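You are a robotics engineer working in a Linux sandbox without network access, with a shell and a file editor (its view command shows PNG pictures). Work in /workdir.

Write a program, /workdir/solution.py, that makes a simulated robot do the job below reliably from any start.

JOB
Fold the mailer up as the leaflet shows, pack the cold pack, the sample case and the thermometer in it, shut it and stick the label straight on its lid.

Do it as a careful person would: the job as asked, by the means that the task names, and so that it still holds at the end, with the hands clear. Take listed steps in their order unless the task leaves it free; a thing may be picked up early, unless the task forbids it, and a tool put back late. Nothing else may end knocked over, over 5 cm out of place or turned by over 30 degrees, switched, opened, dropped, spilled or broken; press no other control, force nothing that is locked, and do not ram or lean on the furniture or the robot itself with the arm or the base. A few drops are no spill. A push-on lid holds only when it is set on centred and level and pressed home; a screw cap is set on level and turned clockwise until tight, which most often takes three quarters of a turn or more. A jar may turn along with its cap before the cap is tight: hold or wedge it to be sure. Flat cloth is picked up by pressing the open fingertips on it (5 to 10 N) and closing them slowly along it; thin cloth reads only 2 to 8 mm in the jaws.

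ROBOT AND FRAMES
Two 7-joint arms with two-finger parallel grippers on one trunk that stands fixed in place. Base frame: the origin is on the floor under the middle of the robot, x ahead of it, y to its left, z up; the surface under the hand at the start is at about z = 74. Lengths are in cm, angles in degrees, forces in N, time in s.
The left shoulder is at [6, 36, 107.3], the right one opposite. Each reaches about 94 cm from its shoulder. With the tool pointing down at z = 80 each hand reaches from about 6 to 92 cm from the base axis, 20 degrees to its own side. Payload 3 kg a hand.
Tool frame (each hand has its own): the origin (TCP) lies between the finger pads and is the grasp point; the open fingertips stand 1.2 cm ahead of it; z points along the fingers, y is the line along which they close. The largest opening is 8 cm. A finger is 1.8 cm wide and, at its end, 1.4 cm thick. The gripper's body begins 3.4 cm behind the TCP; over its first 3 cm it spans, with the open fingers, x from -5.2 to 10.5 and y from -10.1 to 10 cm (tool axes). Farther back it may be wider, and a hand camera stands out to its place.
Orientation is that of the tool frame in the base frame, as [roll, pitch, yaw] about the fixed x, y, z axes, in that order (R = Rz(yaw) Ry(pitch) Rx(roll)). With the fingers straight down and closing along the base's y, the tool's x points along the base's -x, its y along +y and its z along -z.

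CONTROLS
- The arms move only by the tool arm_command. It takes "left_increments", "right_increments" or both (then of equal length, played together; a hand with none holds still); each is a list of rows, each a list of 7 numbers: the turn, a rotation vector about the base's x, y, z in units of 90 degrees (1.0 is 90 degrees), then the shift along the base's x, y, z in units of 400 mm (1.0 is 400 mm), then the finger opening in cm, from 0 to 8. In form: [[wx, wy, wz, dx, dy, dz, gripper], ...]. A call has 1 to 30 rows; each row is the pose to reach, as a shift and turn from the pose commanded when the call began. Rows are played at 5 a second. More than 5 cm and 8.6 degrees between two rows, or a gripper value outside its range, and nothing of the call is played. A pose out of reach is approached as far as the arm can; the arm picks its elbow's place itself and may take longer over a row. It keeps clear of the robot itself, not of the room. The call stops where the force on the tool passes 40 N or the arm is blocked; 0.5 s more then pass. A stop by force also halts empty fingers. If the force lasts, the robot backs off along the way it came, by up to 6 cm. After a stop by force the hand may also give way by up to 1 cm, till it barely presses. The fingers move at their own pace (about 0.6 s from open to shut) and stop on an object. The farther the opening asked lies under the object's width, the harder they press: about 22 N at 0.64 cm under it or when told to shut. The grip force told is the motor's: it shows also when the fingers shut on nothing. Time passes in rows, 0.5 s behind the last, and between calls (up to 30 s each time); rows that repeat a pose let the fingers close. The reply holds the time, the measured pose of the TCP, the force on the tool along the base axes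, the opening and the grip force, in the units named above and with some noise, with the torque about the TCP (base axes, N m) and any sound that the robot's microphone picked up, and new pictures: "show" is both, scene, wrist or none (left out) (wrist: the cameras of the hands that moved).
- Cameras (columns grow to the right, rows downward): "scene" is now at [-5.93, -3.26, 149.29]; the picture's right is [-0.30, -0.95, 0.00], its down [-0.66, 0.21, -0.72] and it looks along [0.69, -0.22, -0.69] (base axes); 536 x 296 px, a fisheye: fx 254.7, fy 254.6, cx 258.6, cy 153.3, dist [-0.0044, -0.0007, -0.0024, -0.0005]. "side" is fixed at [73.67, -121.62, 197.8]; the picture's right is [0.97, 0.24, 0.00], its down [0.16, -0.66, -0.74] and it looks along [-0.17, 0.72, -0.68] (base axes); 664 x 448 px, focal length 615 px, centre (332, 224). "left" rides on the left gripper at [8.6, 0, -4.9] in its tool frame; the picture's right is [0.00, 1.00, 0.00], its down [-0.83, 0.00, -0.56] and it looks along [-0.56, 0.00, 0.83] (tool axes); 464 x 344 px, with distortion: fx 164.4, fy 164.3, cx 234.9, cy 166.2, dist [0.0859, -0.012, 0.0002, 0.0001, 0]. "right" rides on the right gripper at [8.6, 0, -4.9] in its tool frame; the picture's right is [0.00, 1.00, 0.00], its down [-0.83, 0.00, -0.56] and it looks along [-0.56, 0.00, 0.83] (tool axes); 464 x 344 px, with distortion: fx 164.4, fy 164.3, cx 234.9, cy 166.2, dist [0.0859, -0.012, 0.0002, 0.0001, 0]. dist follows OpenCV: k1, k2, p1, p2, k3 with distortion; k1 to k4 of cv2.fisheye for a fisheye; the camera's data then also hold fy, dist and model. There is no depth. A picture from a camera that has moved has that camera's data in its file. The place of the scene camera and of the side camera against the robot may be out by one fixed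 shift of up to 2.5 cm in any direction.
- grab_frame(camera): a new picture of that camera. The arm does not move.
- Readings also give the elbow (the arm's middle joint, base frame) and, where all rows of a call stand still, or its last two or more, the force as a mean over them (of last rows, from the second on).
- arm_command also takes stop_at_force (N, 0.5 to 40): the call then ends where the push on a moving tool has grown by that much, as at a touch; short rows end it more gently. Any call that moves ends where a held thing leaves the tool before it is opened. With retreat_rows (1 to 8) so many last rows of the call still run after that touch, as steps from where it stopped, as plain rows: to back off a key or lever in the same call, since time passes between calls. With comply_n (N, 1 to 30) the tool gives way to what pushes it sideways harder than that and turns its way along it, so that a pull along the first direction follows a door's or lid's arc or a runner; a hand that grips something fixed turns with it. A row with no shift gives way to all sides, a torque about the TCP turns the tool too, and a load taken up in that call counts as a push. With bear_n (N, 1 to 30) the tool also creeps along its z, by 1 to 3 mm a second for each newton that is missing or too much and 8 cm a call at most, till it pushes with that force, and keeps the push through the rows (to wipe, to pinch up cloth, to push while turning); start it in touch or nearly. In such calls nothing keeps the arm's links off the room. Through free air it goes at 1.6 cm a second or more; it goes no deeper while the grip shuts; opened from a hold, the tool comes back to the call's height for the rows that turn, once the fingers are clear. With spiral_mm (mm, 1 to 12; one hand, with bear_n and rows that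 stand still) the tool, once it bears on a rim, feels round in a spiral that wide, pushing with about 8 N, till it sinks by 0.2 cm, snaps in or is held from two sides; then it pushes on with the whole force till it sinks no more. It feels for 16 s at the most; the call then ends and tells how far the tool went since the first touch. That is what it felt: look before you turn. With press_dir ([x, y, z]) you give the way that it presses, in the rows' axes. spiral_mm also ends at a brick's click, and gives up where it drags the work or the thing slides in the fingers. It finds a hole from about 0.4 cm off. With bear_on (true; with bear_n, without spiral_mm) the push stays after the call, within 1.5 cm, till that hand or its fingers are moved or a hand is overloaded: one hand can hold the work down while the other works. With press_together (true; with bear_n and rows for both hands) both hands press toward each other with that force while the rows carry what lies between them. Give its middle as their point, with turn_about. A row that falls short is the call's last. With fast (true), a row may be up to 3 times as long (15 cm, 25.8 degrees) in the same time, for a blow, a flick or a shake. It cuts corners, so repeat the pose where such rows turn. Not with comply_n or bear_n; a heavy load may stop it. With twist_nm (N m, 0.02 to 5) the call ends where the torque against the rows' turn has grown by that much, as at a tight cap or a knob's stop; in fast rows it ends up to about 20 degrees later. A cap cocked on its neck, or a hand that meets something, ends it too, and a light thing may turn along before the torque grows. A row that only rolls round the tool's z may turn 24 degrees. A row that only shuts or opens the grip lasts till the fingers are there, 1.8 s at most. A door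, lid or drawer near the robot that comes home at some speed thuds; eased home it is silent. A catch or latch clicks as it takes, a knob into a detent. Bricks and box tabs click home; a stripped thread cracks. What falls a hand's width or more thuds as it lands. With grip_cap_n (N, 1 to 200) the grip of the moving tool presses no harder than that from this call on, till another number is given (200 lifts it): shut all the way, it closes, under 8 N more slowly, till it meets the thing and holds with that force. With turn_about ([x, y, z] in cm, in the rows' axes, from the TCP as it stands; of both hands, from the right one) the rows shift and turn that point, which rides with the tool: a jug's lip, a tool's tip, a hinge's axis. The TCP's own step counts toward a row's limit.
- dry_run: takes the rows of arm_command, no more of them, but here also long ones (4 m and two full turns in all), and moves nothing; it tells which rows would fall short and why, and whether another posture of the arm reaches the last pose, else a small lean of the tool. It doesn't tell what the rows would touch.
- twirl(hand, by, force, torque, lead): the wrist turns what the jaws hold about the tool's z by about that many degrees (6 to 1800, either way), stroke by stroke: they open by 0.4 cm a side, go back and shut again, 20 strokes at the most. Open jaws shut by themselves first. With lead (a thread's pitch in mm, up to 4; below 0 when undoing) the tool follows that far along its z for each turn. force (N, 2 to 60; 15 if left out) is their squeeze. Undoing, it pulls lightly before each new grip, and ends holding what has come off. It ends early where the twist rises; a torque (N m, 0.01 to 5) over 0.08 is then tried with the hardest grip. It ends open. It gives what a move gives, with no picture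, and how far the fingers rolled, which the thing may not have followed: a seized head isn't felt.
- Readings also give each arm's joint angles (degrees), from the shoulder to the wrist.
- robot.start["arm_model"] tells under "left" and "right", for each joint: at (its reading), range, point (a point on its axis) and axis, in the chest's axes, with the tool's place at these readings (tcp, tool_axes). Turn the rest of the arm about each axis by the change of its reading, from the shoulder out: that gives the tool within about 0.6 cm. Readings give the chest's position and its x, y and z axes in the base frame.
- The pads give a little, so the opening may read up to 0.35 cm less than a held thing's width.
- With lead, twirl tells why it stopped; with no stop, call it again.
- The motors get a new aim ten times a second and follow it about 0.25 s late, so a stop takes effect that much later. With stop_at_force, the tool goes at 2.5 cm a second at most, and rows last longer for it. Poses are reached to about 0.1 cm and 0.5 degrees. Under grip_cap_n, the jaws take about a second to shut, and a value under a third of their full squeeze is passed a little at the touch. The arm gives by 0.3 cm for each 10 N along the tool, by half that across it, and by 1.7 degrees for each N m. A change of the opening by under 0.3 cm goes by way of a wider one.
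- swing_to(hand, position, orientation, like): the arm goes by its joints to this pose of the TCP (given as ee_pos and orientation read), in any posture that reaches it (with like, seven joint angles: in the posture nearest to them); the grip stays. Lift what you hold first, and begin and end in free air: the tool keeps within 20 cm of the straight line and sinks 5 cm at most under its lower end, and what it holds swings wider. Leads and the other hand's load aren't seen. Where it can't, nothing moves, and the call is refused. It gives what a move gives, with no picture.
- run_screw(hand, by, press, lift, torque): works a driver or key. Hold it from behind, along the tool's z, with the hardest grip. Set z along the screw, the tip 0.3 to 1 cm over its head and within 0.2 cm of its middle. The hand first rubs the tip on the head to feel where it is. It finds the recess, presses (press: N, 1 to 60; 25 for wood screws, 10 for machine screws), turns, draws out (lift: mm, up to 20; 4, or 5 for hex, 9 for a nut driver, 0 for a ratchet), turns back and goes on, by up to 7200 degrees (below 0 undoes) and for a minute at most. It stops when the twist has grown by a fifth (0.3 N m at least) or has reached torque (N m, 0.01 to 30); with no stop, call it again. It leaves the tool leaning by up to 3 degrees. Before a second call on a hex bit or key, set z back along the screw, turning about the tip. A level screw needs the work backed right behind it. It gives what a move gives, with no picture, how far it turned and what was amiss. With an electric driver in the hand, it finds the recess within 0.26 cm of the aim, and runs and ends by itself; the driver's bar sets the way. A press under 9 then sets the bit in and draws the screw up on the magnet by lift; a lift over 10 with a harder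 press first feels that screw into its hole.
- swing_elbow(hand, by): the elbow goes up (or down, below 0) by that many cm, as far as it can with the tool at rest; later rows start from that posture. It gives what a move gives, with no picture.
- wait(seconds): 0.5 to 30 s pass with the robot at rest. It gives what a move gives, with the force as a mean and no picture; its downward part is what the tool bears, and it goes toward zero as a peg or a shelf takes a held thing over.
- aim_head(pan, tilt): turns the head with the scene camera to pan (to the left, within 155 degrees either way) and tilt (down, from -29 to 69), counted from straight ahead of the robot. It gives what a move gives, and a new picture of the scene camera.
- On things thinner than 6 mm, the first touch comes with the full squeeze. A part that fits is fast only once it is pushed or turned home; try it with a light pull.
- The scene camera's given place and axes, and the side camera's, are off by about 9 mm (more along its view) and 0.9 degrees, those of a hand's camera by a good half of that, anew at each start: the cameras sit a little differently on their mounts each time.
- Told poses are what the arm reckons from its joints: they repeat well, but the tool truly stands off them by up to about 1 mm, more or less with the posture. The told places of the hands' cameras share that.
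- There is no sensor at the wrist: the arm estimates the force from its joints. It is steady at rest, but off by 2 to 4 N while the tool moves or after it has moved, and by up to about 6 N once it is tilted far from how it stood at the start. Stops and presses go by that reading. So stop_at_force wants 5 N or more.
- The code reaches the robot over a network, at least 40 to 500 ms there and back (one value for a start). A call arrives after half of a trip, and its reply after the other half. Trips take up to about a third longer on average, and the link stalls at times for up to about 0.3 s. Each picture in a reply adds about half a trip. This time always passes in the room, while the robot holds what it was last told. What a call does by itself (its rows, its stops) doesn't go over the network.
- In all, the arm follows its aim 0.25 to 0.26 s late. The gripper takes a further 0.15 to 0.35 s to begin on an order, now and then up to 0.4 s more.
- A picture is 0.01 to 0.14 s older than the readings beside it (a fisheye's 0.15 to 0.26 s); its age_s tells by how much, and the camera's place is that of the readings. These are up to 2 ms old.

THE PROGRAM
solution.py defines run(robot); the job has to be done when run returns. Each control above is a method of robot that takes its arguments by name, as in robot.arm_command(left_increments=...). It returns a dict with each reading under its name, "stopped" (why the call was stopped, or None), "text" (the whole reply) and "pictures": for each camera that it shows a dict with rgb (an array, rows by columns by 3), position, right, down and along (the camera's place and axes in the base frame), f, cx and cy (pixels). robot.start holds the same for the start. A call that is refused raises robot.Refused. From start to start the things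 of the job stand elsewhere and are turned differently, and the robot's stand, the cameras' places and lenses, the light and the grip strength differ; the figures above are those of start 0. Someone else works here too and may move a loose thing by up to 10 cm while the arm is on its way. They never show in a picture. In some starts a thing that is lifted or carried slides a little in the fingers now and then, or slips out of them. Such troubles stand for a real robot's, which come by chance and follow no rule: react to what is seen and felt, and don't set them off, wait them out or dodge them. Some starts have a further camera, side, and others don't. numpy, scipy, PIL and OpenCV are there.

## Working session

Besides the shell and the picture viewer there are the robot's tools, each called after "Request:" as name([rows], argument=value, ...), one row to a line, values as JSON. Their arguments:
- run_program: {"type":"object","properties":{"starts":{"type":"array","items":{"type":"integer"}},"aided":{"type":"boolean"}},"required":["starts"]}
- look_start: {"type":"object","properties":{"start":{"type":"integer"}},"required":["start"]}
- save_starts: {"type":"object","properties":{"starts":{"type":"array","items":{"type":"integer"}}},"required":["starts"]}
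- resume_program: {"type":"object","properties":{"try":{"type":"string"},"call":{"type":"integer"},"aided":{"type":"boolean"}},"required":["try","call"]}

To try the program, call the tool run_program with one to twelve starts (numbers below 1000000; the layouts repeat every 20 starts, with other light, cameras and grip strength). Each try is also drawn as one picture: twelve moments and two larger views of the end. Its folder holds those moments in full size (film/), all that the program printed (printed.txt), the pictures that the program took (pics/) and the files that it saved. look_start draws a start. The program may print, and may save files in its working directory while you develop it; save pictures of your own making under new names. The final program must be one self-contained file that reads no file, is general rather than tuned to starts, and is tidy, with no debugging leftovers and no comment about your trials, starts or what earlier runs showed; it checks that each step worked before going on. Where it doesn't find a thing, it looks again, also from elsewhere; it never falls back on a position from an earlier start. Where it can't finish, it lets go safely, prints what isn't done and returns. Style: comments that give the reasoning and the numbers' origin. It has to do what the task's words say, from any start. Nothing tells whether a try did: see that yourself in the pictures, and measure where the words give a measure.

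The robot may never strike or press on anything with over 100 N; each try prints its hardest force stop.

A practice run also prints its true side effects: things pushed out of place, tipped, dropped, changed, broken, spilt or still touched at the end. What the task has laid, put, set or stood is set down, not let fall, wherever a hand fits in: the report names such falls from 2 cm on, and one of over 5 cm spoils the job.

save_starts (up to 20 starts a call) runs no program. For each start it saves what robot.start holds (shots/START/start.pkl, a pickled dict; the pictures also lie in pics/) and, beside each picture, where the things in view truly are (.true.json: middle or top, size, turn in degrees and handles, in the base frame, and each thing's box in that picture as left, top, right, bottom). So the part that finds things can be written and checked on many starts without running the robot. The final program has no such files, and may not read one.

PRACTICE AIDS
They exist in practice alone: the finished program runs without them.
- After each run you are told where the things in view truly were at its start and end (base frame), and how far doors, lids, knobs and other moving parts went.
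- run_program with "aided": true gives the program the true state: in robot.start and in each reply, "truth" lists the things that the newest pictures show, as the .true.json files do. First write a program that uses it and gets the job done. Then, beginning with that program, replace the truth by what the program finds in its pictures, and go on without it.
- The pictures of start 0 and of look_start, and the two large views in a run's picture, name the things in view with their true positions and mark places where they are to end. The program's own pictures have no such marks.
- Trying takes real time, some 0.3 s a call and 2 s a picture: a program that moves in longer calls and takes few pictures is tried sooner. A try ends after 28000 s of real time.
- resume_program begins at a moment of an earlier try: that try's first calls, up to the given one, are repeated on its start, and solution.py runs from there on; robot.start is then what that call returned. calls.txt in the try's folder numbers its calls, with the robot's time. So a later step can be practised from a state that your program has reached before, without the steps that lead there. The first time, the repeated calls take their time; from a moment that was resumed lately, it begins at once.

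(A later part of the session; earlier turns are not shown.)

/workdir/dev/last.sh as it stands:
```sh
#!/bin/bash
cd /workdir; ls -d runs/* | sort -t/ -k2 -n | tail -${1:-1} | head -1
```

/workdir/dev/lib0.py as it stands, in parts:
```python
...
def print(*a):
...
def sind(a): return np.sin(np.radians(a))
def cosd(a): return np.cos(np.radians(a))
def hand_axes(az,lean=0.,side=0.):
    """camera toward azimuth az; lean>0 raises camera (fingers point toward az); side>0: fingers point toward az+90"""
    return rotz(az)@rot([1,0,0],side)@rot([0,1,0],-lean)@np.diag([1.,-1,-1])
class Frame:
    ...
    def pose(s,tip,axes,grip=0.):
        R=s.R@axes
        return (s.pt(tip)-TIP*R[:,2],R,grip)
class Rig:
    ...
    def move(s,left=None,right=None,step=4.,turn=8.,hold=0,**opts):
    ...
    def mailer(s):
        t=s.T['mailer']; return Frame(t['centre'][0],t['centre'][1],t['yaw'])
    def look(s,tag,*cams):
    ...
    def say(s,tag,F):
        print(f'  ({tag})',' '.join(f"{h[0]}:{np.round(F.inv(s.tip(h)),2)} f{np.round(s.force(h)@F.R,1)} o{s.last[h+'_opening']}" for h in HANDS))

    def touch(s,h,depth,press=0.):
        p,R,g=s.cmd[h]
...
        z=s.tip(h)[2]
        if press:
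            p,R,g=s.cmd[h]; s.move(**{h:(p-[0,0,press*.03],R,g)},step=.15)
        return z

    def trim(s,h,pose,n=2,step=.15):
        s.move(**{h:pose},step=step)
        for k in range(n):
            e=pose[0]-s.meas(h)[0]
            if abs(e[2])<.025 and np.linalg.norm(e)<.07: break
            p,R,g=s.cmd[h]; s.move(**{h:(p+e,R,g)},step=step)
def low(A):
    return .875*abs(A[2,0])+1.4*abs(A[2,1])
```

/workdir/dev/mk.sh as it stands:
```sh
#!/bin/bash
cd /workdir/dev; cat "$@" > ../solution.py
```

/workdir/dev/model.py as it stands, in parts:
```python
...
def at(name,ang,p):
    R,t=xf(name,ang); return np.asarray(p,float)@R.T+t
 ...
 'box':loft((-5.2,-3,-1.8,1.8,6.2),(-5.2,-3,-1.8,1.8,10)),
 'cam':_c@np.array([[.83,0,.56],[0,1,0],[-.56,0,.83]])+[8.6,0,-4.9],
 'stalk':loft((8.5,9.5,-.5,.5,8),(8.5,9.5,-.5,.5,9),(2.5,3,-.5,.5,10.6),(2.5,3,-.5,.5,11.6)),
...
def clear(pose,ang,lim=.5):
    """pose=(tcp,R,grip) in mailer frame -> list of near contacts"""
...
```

```bash
cd /workdir; cat $(dev/last.sh)/log.txt
```

```text
z0 0.4206670257605083 0.36979097902311203
  (hold) l:[-5.04  3.01  0.71] f[-4.2 -4.8 16.7] o0.0 r:[  3.01 -14.44   0.69] f[-0.4 -0.2  0.8] o0.0
  (hover) l:[-5.03  3.01  0.71] f[-4.  -5.  17.3] o0.0 r:[  3.01 -14.46   0.45] f[-0.8 -0.   0.4] o0.0
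  (edge) l:[-5.11  3.35  0.7 ] f[-1.5  3.7 13.7] o0.0 r:[  3.13 -13.52   0.5 ] f[ 3.7 -8.8  3.4] o0.0
[first] t=19.7 M [48.6, 1.3, 74.6] -90.0 4 BW=4 FW=15 LOW=1
  (edge) l:[-5.09  2.84  0.72] f[-4.   5.8 15.5] o0.0 r:[  3.1  -13.91   0.48] f[  2.7 -11.8   3.1] o0.0
  (at35) l:[-5.16  3.06  0.81] f[-4.1  9.2 16.5] o0.0 r:[  3.25 -13.01   3.32] f[  7.4 -12.3  -0.7] o0.0
[at35] t=28.0 M [48.9, 1.3, 74.5] -89.0 3 BW=3 FW=17 RFE=1
  (at70) l:[-5.1   2.88  0.72] f[-4.4 11.9 13.8] o0.0 r:[  3.05 -10.3    5.57] f[ 1.4 -8.1  9.7] o0.0
[at70] t=31.0 M [49.0, 1.3, 74.1] -88.0 0 FW=64 RFE=1
  (rel) l:[-5.03  2.67  0.73] f[-4.1  9.  15.3] o0.0 r:[  2.99 -13.91   1.4 ] f[-1.6 -2.  -0.3] o0.0
[rel70] t=34.1 M [48.9, 1.2, 74.1] -88.0 0 FW=31 RFE=1
  (at90) l:[-5.01  2.63  0.73] f[-4.2  6.7 15.7] o0.0 r:[ 3.02 -8.03  5.49] f[-1.  -3.5  1.7] o0.0
[at90] t=38.8 M [48.9, 1.2, 74.1] -88.0 0 FW=89 RFE=1
  (rel) l:[-5.1   2.73  0.73] f[-4.3  5.5 16.9] o0.0 r:[  2.98 -13.89   1.4 ] f[-1.8  0.1  1.5] o0.0
[rel90] t=42.2 M [48.9, 1.2, 74.1] -88.0 0 FW=45 RFE=1
[30s later] t=42.2 M [48.9, 1.2, 74.1] -88.0 0 FW=45 RFE=1
  (at110) l:[-5.05  2.66  0.72] f[-1.7  4.7 16.8] o0.0 r:[ 3.   -6.28  5.35] f[-1.2 -3.5  2. ] o0.0
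[at110] t=78.7 M [49.0, 1.1, 74.1] -87.0 0 FW=107 RFE=1
  (rel) l:[-5.1   2.66  0.72] f[-2.1  4.6 16.3] o0.0 r:[  2.99 -13.2    3.09] f[-0.9  0.6  1.1] o0.0
[rel110] t=82.2 M [49.0, 1.1, 74.1] -87.0 0 FW=56 RFE=1
  (at125) l:[-5.09  2.66  0.72] f[-2.8  6.  16.5] o0.0 r:[ 3.   -5.14  4.74] f[-2.3 -3.2  2.9] o0.0
[at125] t=87.7 M [49.0, 1.1, 74.1] -87.0 0 FW=122 RFE=1
  (rel) l:[-5.09  2.65  0.72] f[-2.6  5.9 16.4] o0.0 r:[  3.05 -12.28   4.23] f[-2.4  1.5  1.2] o0.0
[rel125] t=91.1 M [49.0, 1.1, 74.1] -87.0 0 FW=65 RFE=1
  (at140) l:[-5.09  2.65  0.72] f[-2.3  4.5 16. ] o0.0 r:[ 2.99 -4.15  3.98] f[-2.  -5.4  4.4] o0.0
[at140] t=96.6 M [49.0, 1.1, 74.1] -87.0 0 FW=137 LFE=-4 RFE=-4
  (rel) l:[-5.09  2.65  0.72] f[-2.8  4.  16.6] o0.0 r:[  2.97 -11.01   5.  ] f[-1.4 -0.3  0.4] o0.0
[rel140] t=100.0 M [49.0, 1.1, 74.1] -87.0 0 FW=74 LFE=-1 RFE=-1
[30s later] t=100.0 M [49.0, 1.1, 74.1] -87.0 0 FW=74 LFE=-1 RFE=-1
  (at155) l:[-5.08  2.63  0.72] f[-2.5  4.3 15.3] o0.0 r:[ 2.97 -3.47  3.2 ] f[-0.1 -7.6 13.3] o0.0
[at155] t=136.5 M [49.0, 1.1, 74.1] -87.0 0 FW=146 LFE=-26 RFE=-24
  (rel) l:[-5.08  2.63  0.72] f[-2.8  3.7 16.4] o0.0 r:[ 3.03 -9.56  5.41] f[-1.   0.6  0.7] o0.0
[rel155] t=140.0 M [49.0, 1.1, 74.1] -87.0 0 FW=82 LFE=-10 RFE=-8
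   RESYNC right 1.02 None
  (at168) l:[-5.08  2.62  0.72] f[-1.4  5.6 16.3] o0.0 r:[ 2.98 -3.33  2.91] f[ -1.5 -14.3  26.7] o0.0
[at168] t=145.5 M [49.0, 1.1, 74.1] -87.0 0 FW=148 LFE=-31 RFE=-24
   RESYNC right 5.38 stopped in row 2 (right hand): the force on the tool passed its limit at 43 N (the reading
  (rel) l:[-5.14  2.87  1.2 ] f[-0.8  2.5  4.4] o0.0 r:[ 3.03 -3.25  3.17] f[-2.  -0.2  8.3] o0.99
[rel168] t=147.2 M [49.8, 1.0, 74.1] -86.0 0 FW=146 LFE=-28 RFE=-27 ROW=1
[later] t=147.2 M [49.8, 1.0, 74.1] -86.0 0 FW=146 LFE=-28 RFE=-26
```

```bash
cd /workdir
python3 - <<'EOF'
s=open('/workdir/dev/model.py').read()
s=s.replace("_c@np.array([[.83,0,.56],[0,1,0],[-.56,0,.83]])+[8.6,0,-4.9]","np.array([(x,y,1.2-h) for x,h in((11.3,8.6),(9.4,6.9),(7.6,8.6),(9.3,10.3)) for y in(-2.1,2.1)])")
open('/workdir/dev/model.py','w').write(s)
EOF
cat > dev/e3.py <<'EOF'
def run(robot):
    g=Rig(robot); F=g.mailer()
    AL=hand_axes(-90,40,0); U=5.
    def C(v,z,lean):
        A=hand_axes(0,lean,0)   # contact corner: x=-.875 (inner), y toward +v
        return F.pose(np.array([U,v,z])-A@[-.875,-1.4,0],A)
    g.move(left=[F.pose([-15,0,20],hand_axes(-90),8),F.pose([-4,.5,low(AL)+.9],AL,8)],right=[F.pose([15,-5,20],hand_axes(0)),C(-13.1,.5,0)])
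    z0=g.touch('right',1.2)-74; print('z0',z0)
    g.move(right=C(-13.1,z0+.3,0))
    g.touch('left',1.2,25); g.say('hold',F)
    g.trim('right',C(-13.1,z0+.05,0)); g.say('hover',F)
    D=.45
    def P(th):
        r=6.15-D*np.interp(th,[0,20,50],[1,1,0]); n=.15-.1
        return C(-6.4-r*cosd(th)-.15*sind(th),z0+.05+r*sind(th),-min(25,th*2.5))
    g.move(right=P(0),step=.1);g.say('edge',F)
    a=0
    for b in (10,30,60,90):
        g.move(right=[P(t) for t in np.arange(a+2.5,b+1,2.5)],hold=3,step=1); g.say(f'at{b}',F); g.look(f'at{b}','right'); a=b
        if g.T['mailer front wall']['now']<4: return
    AR=hand_axes(0,-25,0); F=g.mailer()
    def Q(th,r=5.3): return F.pose([U+.8,-6.4-r*cosd(th)-.15*sind(th)-1.4,.15+r*sind(th)-.15*cosd(th)+low(AR)],AR)
    g.move(right=[Q(t) for t in range(90,141,5)],hold=2); g.say('137',F); g.look('137','right')
    g.move(right=[Q(t) for t in range(140,89,-10)]+[F.pose([U,-11,6,],AR),F.pose([U,-11,9,],AR),F.pose([U,-6,9,],AR)]); g.look('rest','right')
    def B(th,r=5): return F.pose([U+.8,-6.4-r*cosd(th)+.15*sind(th)+1.4,.15+r*sind(th)+.15*cosd(th)+low(AR)],AR)
    for b in (55,35,15,2):
        g.move(right=[B(t) for t in np.linspace(80,b,10)],hold=3); g.say(f'back{b}',F); g.look(f'back{b}','right')
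        g.move(right=[B(t) for t in np.linspace(b,80,8)]); g.look(f'rest','right')
    g.look('end','side')
EOF
dev/mk.sh lib0.py e3.py
```

```text
(no output)
```

Request:
run_program(starts=[18], aided=true)

```text
start 18: the program ran to its end; ended at 18 s after 9 calls; force stops 0; side effects: send box is still touched; send box front is still touched; picture: runs/014_start18/film.png
truly, at the start (base frame, cm): mailer middle [39.9, 3.3, 74.1], turned -88.0 degrees; cold pack middle [38.3, 47.2, 74.9], turned 113.0 degrees; mailer inside top [40.3, 3.3, 74.3], turned -88.0 degrees; sample case middle [56.4, 30.2, 75.0], turned 134.0 degrees; thermometer middle [36.6, 33.5, 74.8], turned 62.0 degrees; label middle [60.3, -27.2, 81.5], turned -114.0 degrees; mailer leaflet middle [83.6, -1.7, 87.3], turned -92.0 degrees; mailer right lid wing middle [59.4, -7.4, 74.1], turned to 0.0 degrees (shut 90.0, open 0.0); mailer tuck flap middle [67.8, 4.5, 74.1], turned to -0.0 degrees (shut 90.0, open 0.0); mailer lid middle [58.8, 4.1, 74.1], turned to 0.0 degrees (shut 90.0, open 0.0); mailer right back ear middle [49.8, -9.1, 74.1], turned to 0.0 degrees (shut 90.0, open 0.0); mailer back wall middle [49.5, 3.7, 74.1], turned to -0.0 degrees (shut 90.0, open 0.0); mailer left lid wing middle [58.5, 15.6, 74.1], turned to 0.0 degrees (shut 90.0, open 0.0); label feeder middle [63.5, -28.6, 77.7], turned -114.0 degrees; mailer left inner wall middle [39.0, 23.7, 74.1], turned to 0.0 degrees (shut 90.0, open 0.0); mailer right outer wall middle [40.5, -10.2, 74.1], turned to 0.0 degrees (shut 90.0, open 0.0)
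truly, at the end (base frame, cm): mailer middle [40.2, 3.3, 74.1], turned -87.0 degrees; cold pack middle [38.3, 47.2, 74.9], turned 113.0 degrees; mailer inside top [40.6, 3.3, 74.3], turned -87.0 degrees; sample case middle [56.4, 30.2, 75.0], turned 134.0 degrees; thermometer middle [36.6, 33.5, 74.8], turned 62.0 degrees; label middle [60.3, -27.2, 81.5], turned -114.0 degrees; mailer front wall middle [30.7, 2.8, 74.3], turned to 3.6 degrees (shut 90.0, open 0.0); mailer right front ear middle [31.5, -10.1, 74.3], turned to 0.0 degrees (shut 90.0, open 0.0); mailer back wall middle [49.8, 3.8, 74.1], turned to 0.0 degrees (shut 90.0, open 0.0); mailer left outer wall middle [39.5, 16.7, 74.2], turned to 0.0 degrees (shut 90.0, open 0.0); mailer left back ear middle [48.9, 16.6, 74.2], turned to 0.0 degrees (shut 90.0, open 0.0); mailer left wall top middle [39.3, 20.2, 74.2], turned to -0.0 degrees (shut 90.0, open 0.0); mailer left front ear middle [30.1, 15.6, 74.3], turned to 0.0 degrees (shut 90.0, open 0.0); mailer right outer wall middle [40.9, -10.2, 74.2], turned to 0.0 degrees (shut 90.0, open 0.0); mailer left inner wall middle [39.1, 23.6, 74.2], turned to -0.0 degrees (shut 90.0, open 0.0); mailer right wall top middle [41.1, -13.7, 74.2], turned to -0.0 degrees (shut 90.0, open 0.0)
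truly, parts that move: mailer right lid wing turns from 90 (shut) to 0 (open) degrees: 0 at the start, 0 to 0 on the way, 0 at the end; mailer tuck flap turns from 90 (shut) to 0 (open) degrees: -0 at the start, -0 to -0 on the way, -0 at the end; mailer lid turns from 90 (shut) to 0 (open) degrees: 0 at the start, 0 to 0 on the way, -0 at the end; mailer right back ear turns from 90 (shut) to 0 (open) degrees: 0 at the start, 0 to 0 on the way, 0 at the end; mailer back wall turns from 90 (shut) to 0 (open) degrees: -0 at the start, -0 to -0 on the way, 0 at the end; mailer left lid wing turns from 90 (shut) to 0 (open) degrees: 0 at the start, 0 to 0 on the way, 0 at the end; mailer left inner wall turns from 90 (shut) to 0 (open) degrees: 0 at the start, 0 to 0 on the way, -0 at the end; mailer right outer wall turns from 90 (shut) to 0 (open) degrees: 0 at the start, 0 to 0 on the way, 0 at the end
```

```bash
cd /workdir; cat $(dev/last.sh)/log.txt
```

```text
z0 0.010009138503562554
  (hold) l:[-4.02  0.49  0.87] f[-2.8 -5.8 25.5] o7.99 r:[  5.88 -14.47   0.32] f[-0.1  2.1 -0.4] o0.0
  (hover) l:[-4.02  0.49  0.87] f[-2.5 -5.6 25.7] o7.99 r:[  5.88 -14.52   0.08] f[ 0.3  2.1 -0.4] o0.0
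  (edge) l:[-3.98  0.7   0.87] f[-1.3 -2.4 23.9] o7.99 r:[  5.97 -13.73   0.08] f[ 1.9 -5.   1.1] o0.0
  (at10) l:[-3.94  0.76  0.89] f[-0.3 -1.  23.1] o7.99 r:[  5.83 -13.59   0.63] f[-0.2 -2.4 -1.2] o0.0
[at10] t=17.3 M [40.2, 3.3, 74.1] -87.0 0 FW=4
```

```bash
cd /workdir; ls; ls dev; cat dev/lib0.py; cat dev/mk.sh
```

```text
dev
pics
runs
shots
solution.py
start0
cam.py
e1.py
e2.py
e3.py
last.sh
lib0.py
mk.sh
model.py
mont.py
import numpy as np, cv2
from scipy.spatial.transform import Rotation as Rot

def print(*a):
    with open('log.txt','a') as f: f.write(' '.join(map(str,a))+'\n')
HANDS=('left','right')
TIP=1.2
def rot(axis,deg):
    a=np.array(axis,float); return Rot.from_rotvec(a/np.linalg.norm(a)*np.radians(deg)).as_matrix()
def rotz(d): return rot([0,0,1],d)
def sind(a): return np.sin(np.radians(a))
def cosd(a): return np.cos(np.radians(a))
def hand_axes(az,lean=0.,side=0.):
    """camera toward azimuth az; lean>0 raises camera (fingers point toward az); side>0: fingers point toward az+90"""
    return rotz(az)@rot([1,0,0],side)@rot([0,1,0],-lean)@np.diag([1.,-1,-1])
class Frame:
    def __init__(s,x,y,yaw,z=74.0):
        s.o=np.array([x,y,z],float); s.yaw=yaw; s.R=rotz(yaw)
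    def pt(s,p): return s.o+np.asarray(p,float)@s.R.T
    def inv(s,p): return (np.asarray(p,float)-s.o)@s.R
    def pose(s,tip,axes,grip=0.):
        R=s.R@axes
        return (s.pt(tip)-TIP*R[:,2],R,grip)
class Rig:
    def __init__(s,robot):
        s.robot=robot; s.last=robot.start; s.cmd={}; s.T={}
        for h in HANDS: s.sync(h,s.last[h+'_opening'] if s.last[h+'_grip_force']<3 else 0)
        s.note(robot.start)
    def note(s,r):
        s.new={t['name']:t for t in (r.get('truth') or [])}
        s.T.update(s.new)
    def meas(s,h):
        return np.array(s.last[h+'_ee_pos'],float),Rot.from_euler('xyz',s.last[h+'_orientation'],degrees=True).as_matrix()
    def tip(s,h):
        p,R=s.meas(h); return p+TIP*R[:,2]
    def force(s,h): return np.array(s.last[h+'_contact_force'],float)
    def sync(s,h,g=None):
        p,R=s.meas(h); s.cmd[h]=(p,R,float(np.clip(s.cmd[h][2] if g is None else g,0,8)))
    def move(s,left=None,right=None,step=4.,turn=8.,hold=0,**opts):
        ways={h:(w if isinstance(w,list) else [w]) for h,w in zip(HANDS,(left,right)) if w is not None}
        n=max(len(w) for w in ways.values())
        ways={h:[s.cmd[h]]+w+[w[-1]]*(n-len(w)) for h,w in ways.items()}
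        rows={h:[] for h in ways}
        for i in range(n):
            d={h:(w[i+1][0]-w[i][0],Rot.from_matrix(w[i+1][1]@w[i][1].T).as_rotvec()) for h,w in ways.items()}
            m=max(1,int(np.ceil(max(max(np.linalg.norm(a)/step,np.degrees(np.linalg.norm(b))/turn) for a,b in d.values())-1e-6)))
            for h,w in ways.items():
                for k in range(1,m+1):
                    rows[h].append((w[i][0]+d[h][0]*k/m,Rot.from_rotvec(d[h][1]*k/m).as_matrix()@w[i][1],w[i+1][2]))
        for h in rows: rows[h]+= [rows[h][-1]]*hold
        N=len(next(iter(rows.values())))
        for a in range(0,N,30):
            args={}
            for h in rows:
                p0,R0,_=s.cmd[h]
                args[h+'_increments']=[[*(Rot.from_matrix(R@R0.T).as_rotvec(degrees=True)/90),*((p-p0)/40),float(g)] for p,R,g in rows[h][a:a+30]]
            s.last=s.robot.arm_command(**args,**opts)
            for h in rows: s.cmd[h]=rows[h][a:a+30][-1]
            extra=[l for l in s.last['text'].split('\n') if not l.startswith(('clock','left_','right_','chest','head pan','left joints allow','right joints allow','stops so far','stopped in'))]
            if extra: print('   TEXT',extra)
            for h in rows:
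                e=np.linalg.norm(s.meas(h)[0]-s.cmd[h][0])
                if (s.last['stopped'] or e>1.0) and 'as was asked' not in str(s.last['stopped']):
                    print('   RESYNC',h,round(e,2),str(s.last['stopped'])[:90]); s.sync(h)
            if s.last['stopped']:
                for h in HANDS: s.sync(h)
                break
        return s.last
    def mailer(s):
        t=s.T['mailer']; return Frame(t['centre'][0],t['centre'][1],t['yaw'])
    def look(s,tag,*cams):
        seen={}
        for c in cams or ('side',):
            r=s.robot.grab_frame(camera=c); s.note(r); seen.update(s.new)
            s.k=getattr(s,'k',0)+1
            cv2.imwrite(f'v{s.k:02d}_{tag}_{c}.png',r['pictures'][c]['rgb'][:,:,::-1])
        m=seen.get('mailer',{})
        ang=' '.join(''.join(w[0] for w in n.split()[1:]).upper()+f"={t['now']:.0f}" for n,t in sorted(seen.items()) if abs(t.get('now',0))>.5)
        print(f"[{tag}] t={s.last['clock']} M",m.get('centre'),m.get('yaw'),m.get('tilt'),ang)
    def say(s,tag,F):
        print(f'  ({tag})',' '.join(f"{h[0]}:{np.round(F.inv(s.tip(h)),2)} f{np.round(s.force(h)@F.R,1)} o{s.last[h+'_opening']}" for h in HANDS))

    def touch(s,h,depth,press=0.):
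        p,R,g=s.cmd[h]
        s.move(**{h:(p-[0,0,depth],R,g)},stop_at_force=5,step=.08)
        z=s.tip(h)[2]
        if press:
            p,R,g=s.cmd[h]; s.move(**{h:(p-[0,0,press*.03],R,g)},step=.15)
        return z

    def trim(s,h,pose,n=2,step=.15):
        s.move(**{h:pose},step=step)
        for k in range(n):
            e=pose[0]-s.meas(h)[0]
            if abs(e[2])<.025 and np.linalg.norm(e)<.07: break
            p,R,g=s.cmd[h]; s.move(**{h:(p+e,R,g)},step=step)
def low(A):
    return .875*abs(A[2,0])+1.4*abs(A[2,1])
#!/bin/bash
cd /workdir/dev; cat "$@" > ../solution.py
```

```bash
cd /workdir; cat dev/e2.py; echo ------; cat dev/e3.py; echo ------; cat dev/model.py; echo -----; cat dev/cam.py
```

```text
def run(robot):
    g=Rig(robot); F=g.mailer()
    AL=hand_axes(180,-12,22); AR=hand_axes(0,-25,0); U=3.
    g.move(left=[F.pose([-20,0,20],hand_axes(180)),F.pose([-5,3,low(AL)+.9],AL)],right=[F.pose([15,-5,20],hand_axes(0)),F.pose([U,-14.4,low(AR)+.6],AR)])
    z0=g.touch('right',1.2)-74; print('z0',z0,low(AR))
    g.move(right=F.pose([U,-14.4,z0+.3],AR))
    g.touch('left',1.2,30); g.say('hold',F)
    D=.8
    def P(th,back=0):
        if th<=90:
            v=-6.4-6.15*cosd(th)-.15*sind(th)+D*np.interp(th,[0,25,60],[1,1.2,0]); z=z0+.04+6.15*sind(th)-1.2*th/90
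        else:
            r=5.0; v=-6.4-r*cosd(th)-.15*sind(th); z=.15+r*sind(th)-.15*cosd(th)+low(AR)
        return F.pose([U,v-1.4-back,z],AR)
    g.trim('right',F.pose([U,-14.4,z0+.04],AR)); g.say('hover',F)
    g.move(right=P(0),step=.1);g.say('edge',F)
    g.move(right=[P(t) for t in np.arange(5,36,5)],step=1); g.look('first','right'); F=g.mailer(); D=.5
    g.move(right=[F.pose([U,-14.6,3.5],AR),F.pose([U,-14.4,z0+.4],AR)])
    g.trim('right',F.pose([U,-14.4,z0+.04],AR))
    g.move(right=P(0),step=.1);g.say('edge',F)
    a=0
    for b in (35,70,90,110,125,140,155,168):
        g.move(right=[P(t) for t in np.arange(a+5,b+1,5)],hold=3,step=1); g.say(f'at{b}',F); g.look(f'at{b}','right')
        if g.T['mailer front wall']['now']<4: return
        F=g.mailer(); a=b
        if b>=60:
            D=0
            g.move(right=[P(t) for t in np.arange(b,max(9,b-81),-10)],hold=3); g.say('rel',F); g.look(f'rel{b}','right')
            a=max(20,b-80)
            if b in (90,140): robot.wait(seconds=30); g.look('30s later','right')
    robot.wait(seconds=20); g.look('later','right','side')
------
def run(robot):
    g=Rig(robot); F=g.mailer()
    AL=hand_axes(-90,40,0); U=5.
    def C(v,z,lean):
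        A=hand_axes(0,lean,0)   # contact corner: x=-.875 (inner), y toward +v
        return F.pose(np.array([U,v,z])-A@[-.875,-1.4,0],A)
    g.move(left=[F.pose([-15,0,20],hand_axes(-90),8),F.pose([-4,.5,low(AL)+.9],AL,8)],right=[F.pose([15,-5,20],hand_axes(0)),C(-13.1,.5,0)])
    z0=g.touch('right',1.2)-74; print('z0',z0)
    g.move(right=C(-13.1,z0+.3,0))
    g.touch('left',1.2,25); g.say('hold',F)
    g.trim('right',C(-13.1,z0+.05,0)); g.say('hover',F)
    D=.45
    def P(th):
        r=6.15-D*np.interp(th,[0,20,50],[1,1,0]); n=.15-.1
        return C(-6.4-r*cosd(th)-.15*sind(th),z0+.05+r*sind(th),-min(25,th*2.5))
    g.move(right=P(0),step=.1);g.say('edge',F)
    a=0
    for b in (10,30,60,90):
        g.move(right=[P(t) for t in np.arange(a+2.5,b+1,2.5)],hold=3,step=1); g.say(f'at{b}',F); g.look(f'at{b}','right'); a=b
        if g.T['mailer front wall']['now']<4: return
    AR=hand_axes(0,-25,0); F=g.mailer()
    def Q(th,r=5.3): return F.pose([U+.8,-6.4-r*cosd(th)-.15*sind(th)-1.4,.15+r*sind(th)-.15*cosd(th)+low(AR)],AR)
    g.move(right=[Q(t) for t in range(90,141,5)],hold=2); g.say('137',F); g.look('137','right')
    g.move(right=[Q(t) for t in range(140,89,-10)]+[F.pose([U,-11,6,],AR),F.pose([U,-11,9,],AR),F.pose([U,-6,9,],AR)]); g.look('rest','right')
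    def B(th,r=5): return F.pose([U+.8,-6.4-r*cosd(th)+.15*sind(th)+1.4,.15+r*sind(th)+.15*cosd(th)+low(AR)],AR)
    for b in (55,35,15,2):
        g.move(right=[B(t) for t in np.linspace(80,b,10)],hold=3); g.say(f'back{b}',F); g.look(f'back{b}','right')
        g.move(right=[B(t) for t in np.linspace(b,80,8)]); g.look(f'rest','right')
    g.look('end','side')
------
import numpy as np
from scipy.spatial import ConvexHull
from scipy.spatial.transform import Rotation as Rot
import cv2
def _rot(axis,deg):
    return Rot.from_rotvec(np.array(axis,float)*np.radians(deg)).as_matrix()
def mir(p): return [(-a,b) for a,b in p][::-1]
def rect(a,b,c,d): return [(a,c),(b,c),(b,d),(a,d)]
EAR=[(10,6.65),(16,6.65),(16,11),(13.7,12.2),(10,12.45)]
WING=[(9.17,13),(10.5,13.5),(12.3,15),(13.7,17),(14.5,19.3),(14.5,22.8),(9.17,24.6)]
PAN={'M':(None,None,None,rect(-10.3,10.3,-6.4,6.4)),
 'FW':('M',(0,-6.4),(-1,0,0),rect(-10,10,-12.55,-6.4)),
 'BW':('M',(0,6.4),(1,0,0),rect(-10,10,6.4,12.7)),
 'L':('BW',(0,12.7),(1,0,0),rect(-9.17,9.17,12.7,25.15)),
 'TF':('L',(0,25.15),(1,0,0),[(-8.8,25.15),(8.8,25.15),(8.6,29.8),(7.3,31),(-7.3,31),(-8.6,29.8)])}
for S,s in(('R',1),('L',-1)):
    m=(lambda p:p) if s>0 else mir
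    ax=(0,-s,0)
    PAN[S+'FE']=('FW',(10*s,0),ax,m([(a,-b) for a,b in EAR]))
    PAN[S+'BE']=('BW',(10*s,0),ax,m(EAR))
    PAN[S+'OW']=('M',(10.3*s,0),ax,m(rect(10.3,16.63,-6.4,6.4)))
    PAN[S+'WT']=(S+'OW',(16.63*s,0),ax,m(rect(16.63,17.3,-6.1,6.1)))
    PAN[S+'IW']=(S+'WT',(17.3*s,0),ax,m([(17.3,-6.1),(23.5,-5.75),(23.5,5.75),(17.3,6.1)]))
    PAN[S+'LW']=('L',(9.17*s,0),ax,m(WING))
def xf(name,ang):
    par,piv,ax,_=PAN[name]
    if par is None: return np.eye(3),np.zeros(3)
    R0,t0=xf(par,ang); p=np.array([*piv,.15]); R=_rot(ax,ang.get(name,0))
    return R0@R,t0+R0@(p-R@p)
def at(name,ang,p):
    R,t=xf(name,ang); return np.asarray(p,float)@R.T+t
def _samp(poly):
    P=np.array(poly,float); pts=[]
    for a,b in zip(P,np.roll(P,-1,0)):
        n=int(np.linalg.norm(b-a)/.25)+1; pts+=[a+(b-a)*k/n for k in range(n)]
    lo,hi=P.min(0),P.max(0)
    for x in np.arange(lo[0],hi[0],.4):
        for y in np.arange(lo[1],hi[1],.4):
            if cv2.pointPolygonTest(P.astype('f4'),(x,y),False)>0: pts.append((x,y))
    pts=np.array(pts); return np.c_[pts,np.full(len(pts),.15)]
SAMP={n:_samp(v[3]) for n,v in PAN.items()}
def loft(*secs): return np.array([(x,y,1.2-h) for x0,x1,y0,y1,h in secs for x in(x0,x1) for y in(y0,y1)])
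_c=np.array([(a,b,c) for a in(-1.25,1.25) for b in(-2.1,2.1) for c in(-2.6,0)])
PARTS={'f+':loft((-.875,.875,0,1.4,0),(-.875,.875,0,1.4,1.8)),'u+':loft((-.875,.875,0,1.4,1.8),(-1.05,1.05,.6,2.6,3.6),(-1.05,1.05,.6,2.6,4.6)),
 'body':loft((-1.9,1.9,-9.6,9.6,4.6),(-2.1,2.1,-10.1,10.1,5.6),(-3.15,3.15,-10.3,10.3,11.2),(-2.5,2.5,-10,10,13.8)),
 'box':loft((-5.2,-3,-1.8,1.8,6.2),(-5.2,-3,-1.8,1.8,10)),
 'cam':np.array([(x,y,1.2-h) for x,h in((11.3,8.6),(9.4,6.9),(7.6,8.6),(9.3,10.3)) for y in(-2.1,2.1)]),
 'stalk':loft((8.5,9.5,-.5,.5,8),(8.5,9.5,-.5,.5,9),(2.5,3,-.5,.5,10.6),(2.5,3,-.5,.5,11.6)),
 'wrist':np.array([(4.6*np.cos(a),4.6*np.sin(a),1.2-h) for a in np.arange(12)*np.pi/6 for h in(11.2,30)])}
PARTS['f-']=PARTS['f+']*[1,-1,1];PARTS['u-']=PARTS['u+']*[1,-1,1]
EQ={k:np.unique(np.round(ConvexHull(v).equations,5),axis=0) for k,v in PARTS.items()}
def _sh(k,g): return np.array([0,g/2*{'+':1,'-':-1}.get(k[-1],0),0])
def verts(pose):
    p,R,g=pose; return {k:(v+_sh(k,g))@R.T+p for k,v in PARTS.items()}
def clear(pose,ang,lim=.5):
    """pose=(tcp,R,grip) in mailer frame -> list of near contacts"""
    p,R,g=pose; out=[]
    for n in PAN:
        Q=(at(n,ang,SAMP[n])-p)@R
        for k,E in EQ.items():
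            d=((Q-_sh(k,g))@E[:,:3].T+E[:,3]).max(1).min()-.15
            if d<lim: out.append((k,n,round(float(d),2)))
    for k,v in verts(pose).items():
        if v[:,2].min()<lim: out.append((k,'table',round(float(v[:,2].min()),2)))
    return out
def fmt(o): return ' '.join(f'{a}/{b}:{c}' for a,b,c in o)
def draw(ang,poses=(),az=-60,el=30,size=(480,400),sc=9,ctr=(0,3,7)):
    a,e=np.radians([az,el]); d=np.array([np.cos(a)*np.cos(e),np.sin(a)*np.cos(e),np.sin(e)])
    r=np.array([-np.sin(a),np.cos(a),0]); up=np.cross(d,r)
    img=np.full((size[1],size[0],3),255,'u1'); Z=np.full(img.shape[:2],-1e9); Y,X=np.mgrid[:size[1],:size[0]]
    def face(P,col,edge):
        P=P-ctr; q=np.c_[size[0]/2+sc*P@r,size[1]/2-sc*P@up]; z=P@d
        n=np.cross(P[1]-P[0],P[2]-P[0]); n/=np.linalg.norm(n)+1e-9
        m=np.zeros(Z.shape,'u1'); cv2.fillPoly(m,[np.round(q).astype('i4')],1)
        if edge: cv2.polylines(m,[np.round(q).astype('i4')],True,2)
        c=np.linalg.lstsq(np.c_[q,np.ones(len(q))],z,rcond=None)[0]; zz=np.clip(c[0]*X+c[1]*Y+c[2],z.min(),z.max())
        ok=(m>0)&(zz>Z-.01); Z[ok]=zz[ok]; img[ok]=np.array(col)*(.6+.4*abs(n@[.3,-.5,.8])); img[ok&(m==2)]=0
    for n in PAN: face(at(n,ang,[(*p,.15) for p in PAN[n][3]]),(120,170,230),1)
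    for ps in poses:
        for k,v in verts(ps).items():
            for s in ConvexHull(v).simplices: face(v[s],(90,90,90) if k in('box','cam','stalk','f+','f-') else (230,220,220),0)
    return img
-----
import numpy as np, json, cv2
from PIL import Image
def load(path):
    c=json.load(open(path[:-4]+'.json'))
    c={k:(np.array(v) if isinstance(v,list) else v) for k,v in c.items()}
    c['rgb']=np.array(Image.open(path).convert('RGB'))
    return c
def project(c,P):
    d=np.asarray(P,float)-c['position']
    X,Y,Z=d@c['right'],d@c['down'],d@c['along']
    ok=Z>1e-3
    Z=np.where(ok,Z,1e-3)
    x,y=X/Z,Y/Z
    m=c.get('model')
    if m=='fisheye':
        r=np.hypot(x,y)+1e-12;t=np.arctan(r);k=c['dist']
        s=t*(1+k[0]*t**2+k[1]*t**4+k[2]*t**6+k[3]*t**8)/r
        x,y=x*s,y*s
    elif m=='radial':
        k1,k2,p1,p2,k3=c['dist'];r2=x*x+y*y
        ok&=r2<4
        s=1+k1*r2+k2*r2**2+k3*r2**3
        x,y=x*s+2*p1*x*y+p2*(r2+2*x*x),y*s+p1*(r2+2*y*y)+2*p2*x*y
    u=c['f']*x+c['cx'];v=c.get('fy',c['f'])*y+c['cy']
    return np.where(ok,u,-1e4),np.where(ok,v,-1e4)
def ortho(c,org,yaw,xr,yr,z,res):
    xs=np.arange(xr[0],xr[1],res);ys=np.arange(yr[1],yr[0],-res)
    X,Y=np.meshgrid(xs,ys);a=np.radians(yaw)
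    P=np.stack([org[0]+X*np.cos(a)-Y*np.sin(a),org[1]+X*np.sin(a)+Y*np.cos(a),X*0+z],-1)
    u,v=project(c,P)
    return cv2.remap(c['rgb'],u.astype('f4'),v.astype('f4'),cv2.INTER_CUBIC)
```

View /workdir/start0/pics/000_scene.png

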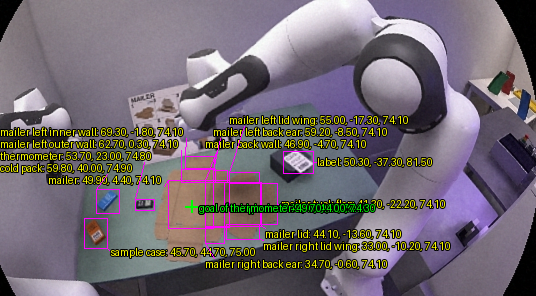

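```bash
cd /workdir; ls runs; ls runs/003_start7/pics | head -60; ls $(dev/last.sh); cat $(dev/last.sh)/log.txt; cat dev/last.sh; cat dev/mont.py
```

```text
003_start7
004_start14
005_start14
006_start14
007_start14
008_start14
009_start14
010_start14
011_start14
012_start14
013_start14
014_start18
000_left.json
000_left.png
000_right.json
000_right.png
000_scene.json
000_scene.png
000_side.json
000_side.png
001_right.json
001_right.png
002_right.json
002_right.png
003_right.json
003_right.png
005_right.json
005_right.png
006_right.json
006_right.png
007_right.json
007_right.png
009_right.json
009_right.png
010_right.json
010_right.png
011_right.json
011_right.png
013_right.json
013_right.png
014_right.json
014_right.png
016_right.json
016_right.png
017_right.json
017_right.png
018_right.json
018_right.png
020_right.json
020_right.png
021_right.json
021_right.png
023_left.json
023_left.png
024_scene.json
024_scene.png
025_side.json
025_side.png
calls.txt
film
film.png
log.txt
pics
printed.txt
solution.py
v01_at10_right.png
z0 0.010009138503562554
  (hold) l:[-4.02  0.49  0.87] f[-2.8 -5.8 25.5] o7.99 r:[  5.88 -14.47   0.32] f[-0.1  2.1 -0.4] o0.0
  (hover) l:[-4.02  0.49  0.87] f[-2.5 -5.6 25.7] o7.99 r:[  5.88 -14.52   0.08] f[ 0.3  2.1 -0.4] o0.0
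  (edge) l:[-3.98  0.7   0.87] f[-1.3 -2.4 23.9] o7.99 r:[  5.97 -13.73   0.08] f[ 1.9 -5.   1.1] o0.0
  (at10) l:[-3.94  0.76  0.89] f[-0.3 -1.  23.1] o7.99 r:[  5.83 -13.59   0.63] f[-0.2 -2.4 -1.2] o0.0
[at10] t=17.3 M [40.2, 3.3, 74.1] -87.0 0 FW=4
#!/bin/bash
cd /workdir; ls -d runs/* | sort -t/ -k2 -n | tail -${1:-1} | head -1
import sys
from PIL import Image
def mont(files,out,cols=3,scale=1.0,rot=0):
    ims=[Image.open(f).convert('RGB') for f in files]
    ims=[i.rotate(rot).resize((int(i.width*scale),int(i.height*scale)),Image.LANCZOS) for i in ims]
    w=max(i.width for i in ims);h=max(i.height for i in ims)
    W=Image.new('RGB',(w*min(cols,len(ims)),h*((len(ims)+cols-1)//cols)))
    for k,i in enumerate(ims): W.paste(i,((k%cols)*w,(k//cols)*h))
    W.save(out)
if __name__=='__main__':
    mont(sys.argv[5:],sys.argv[1],int(sys.argv[2]),float(sys.argv[3]),int(sys.argv[4]))
```

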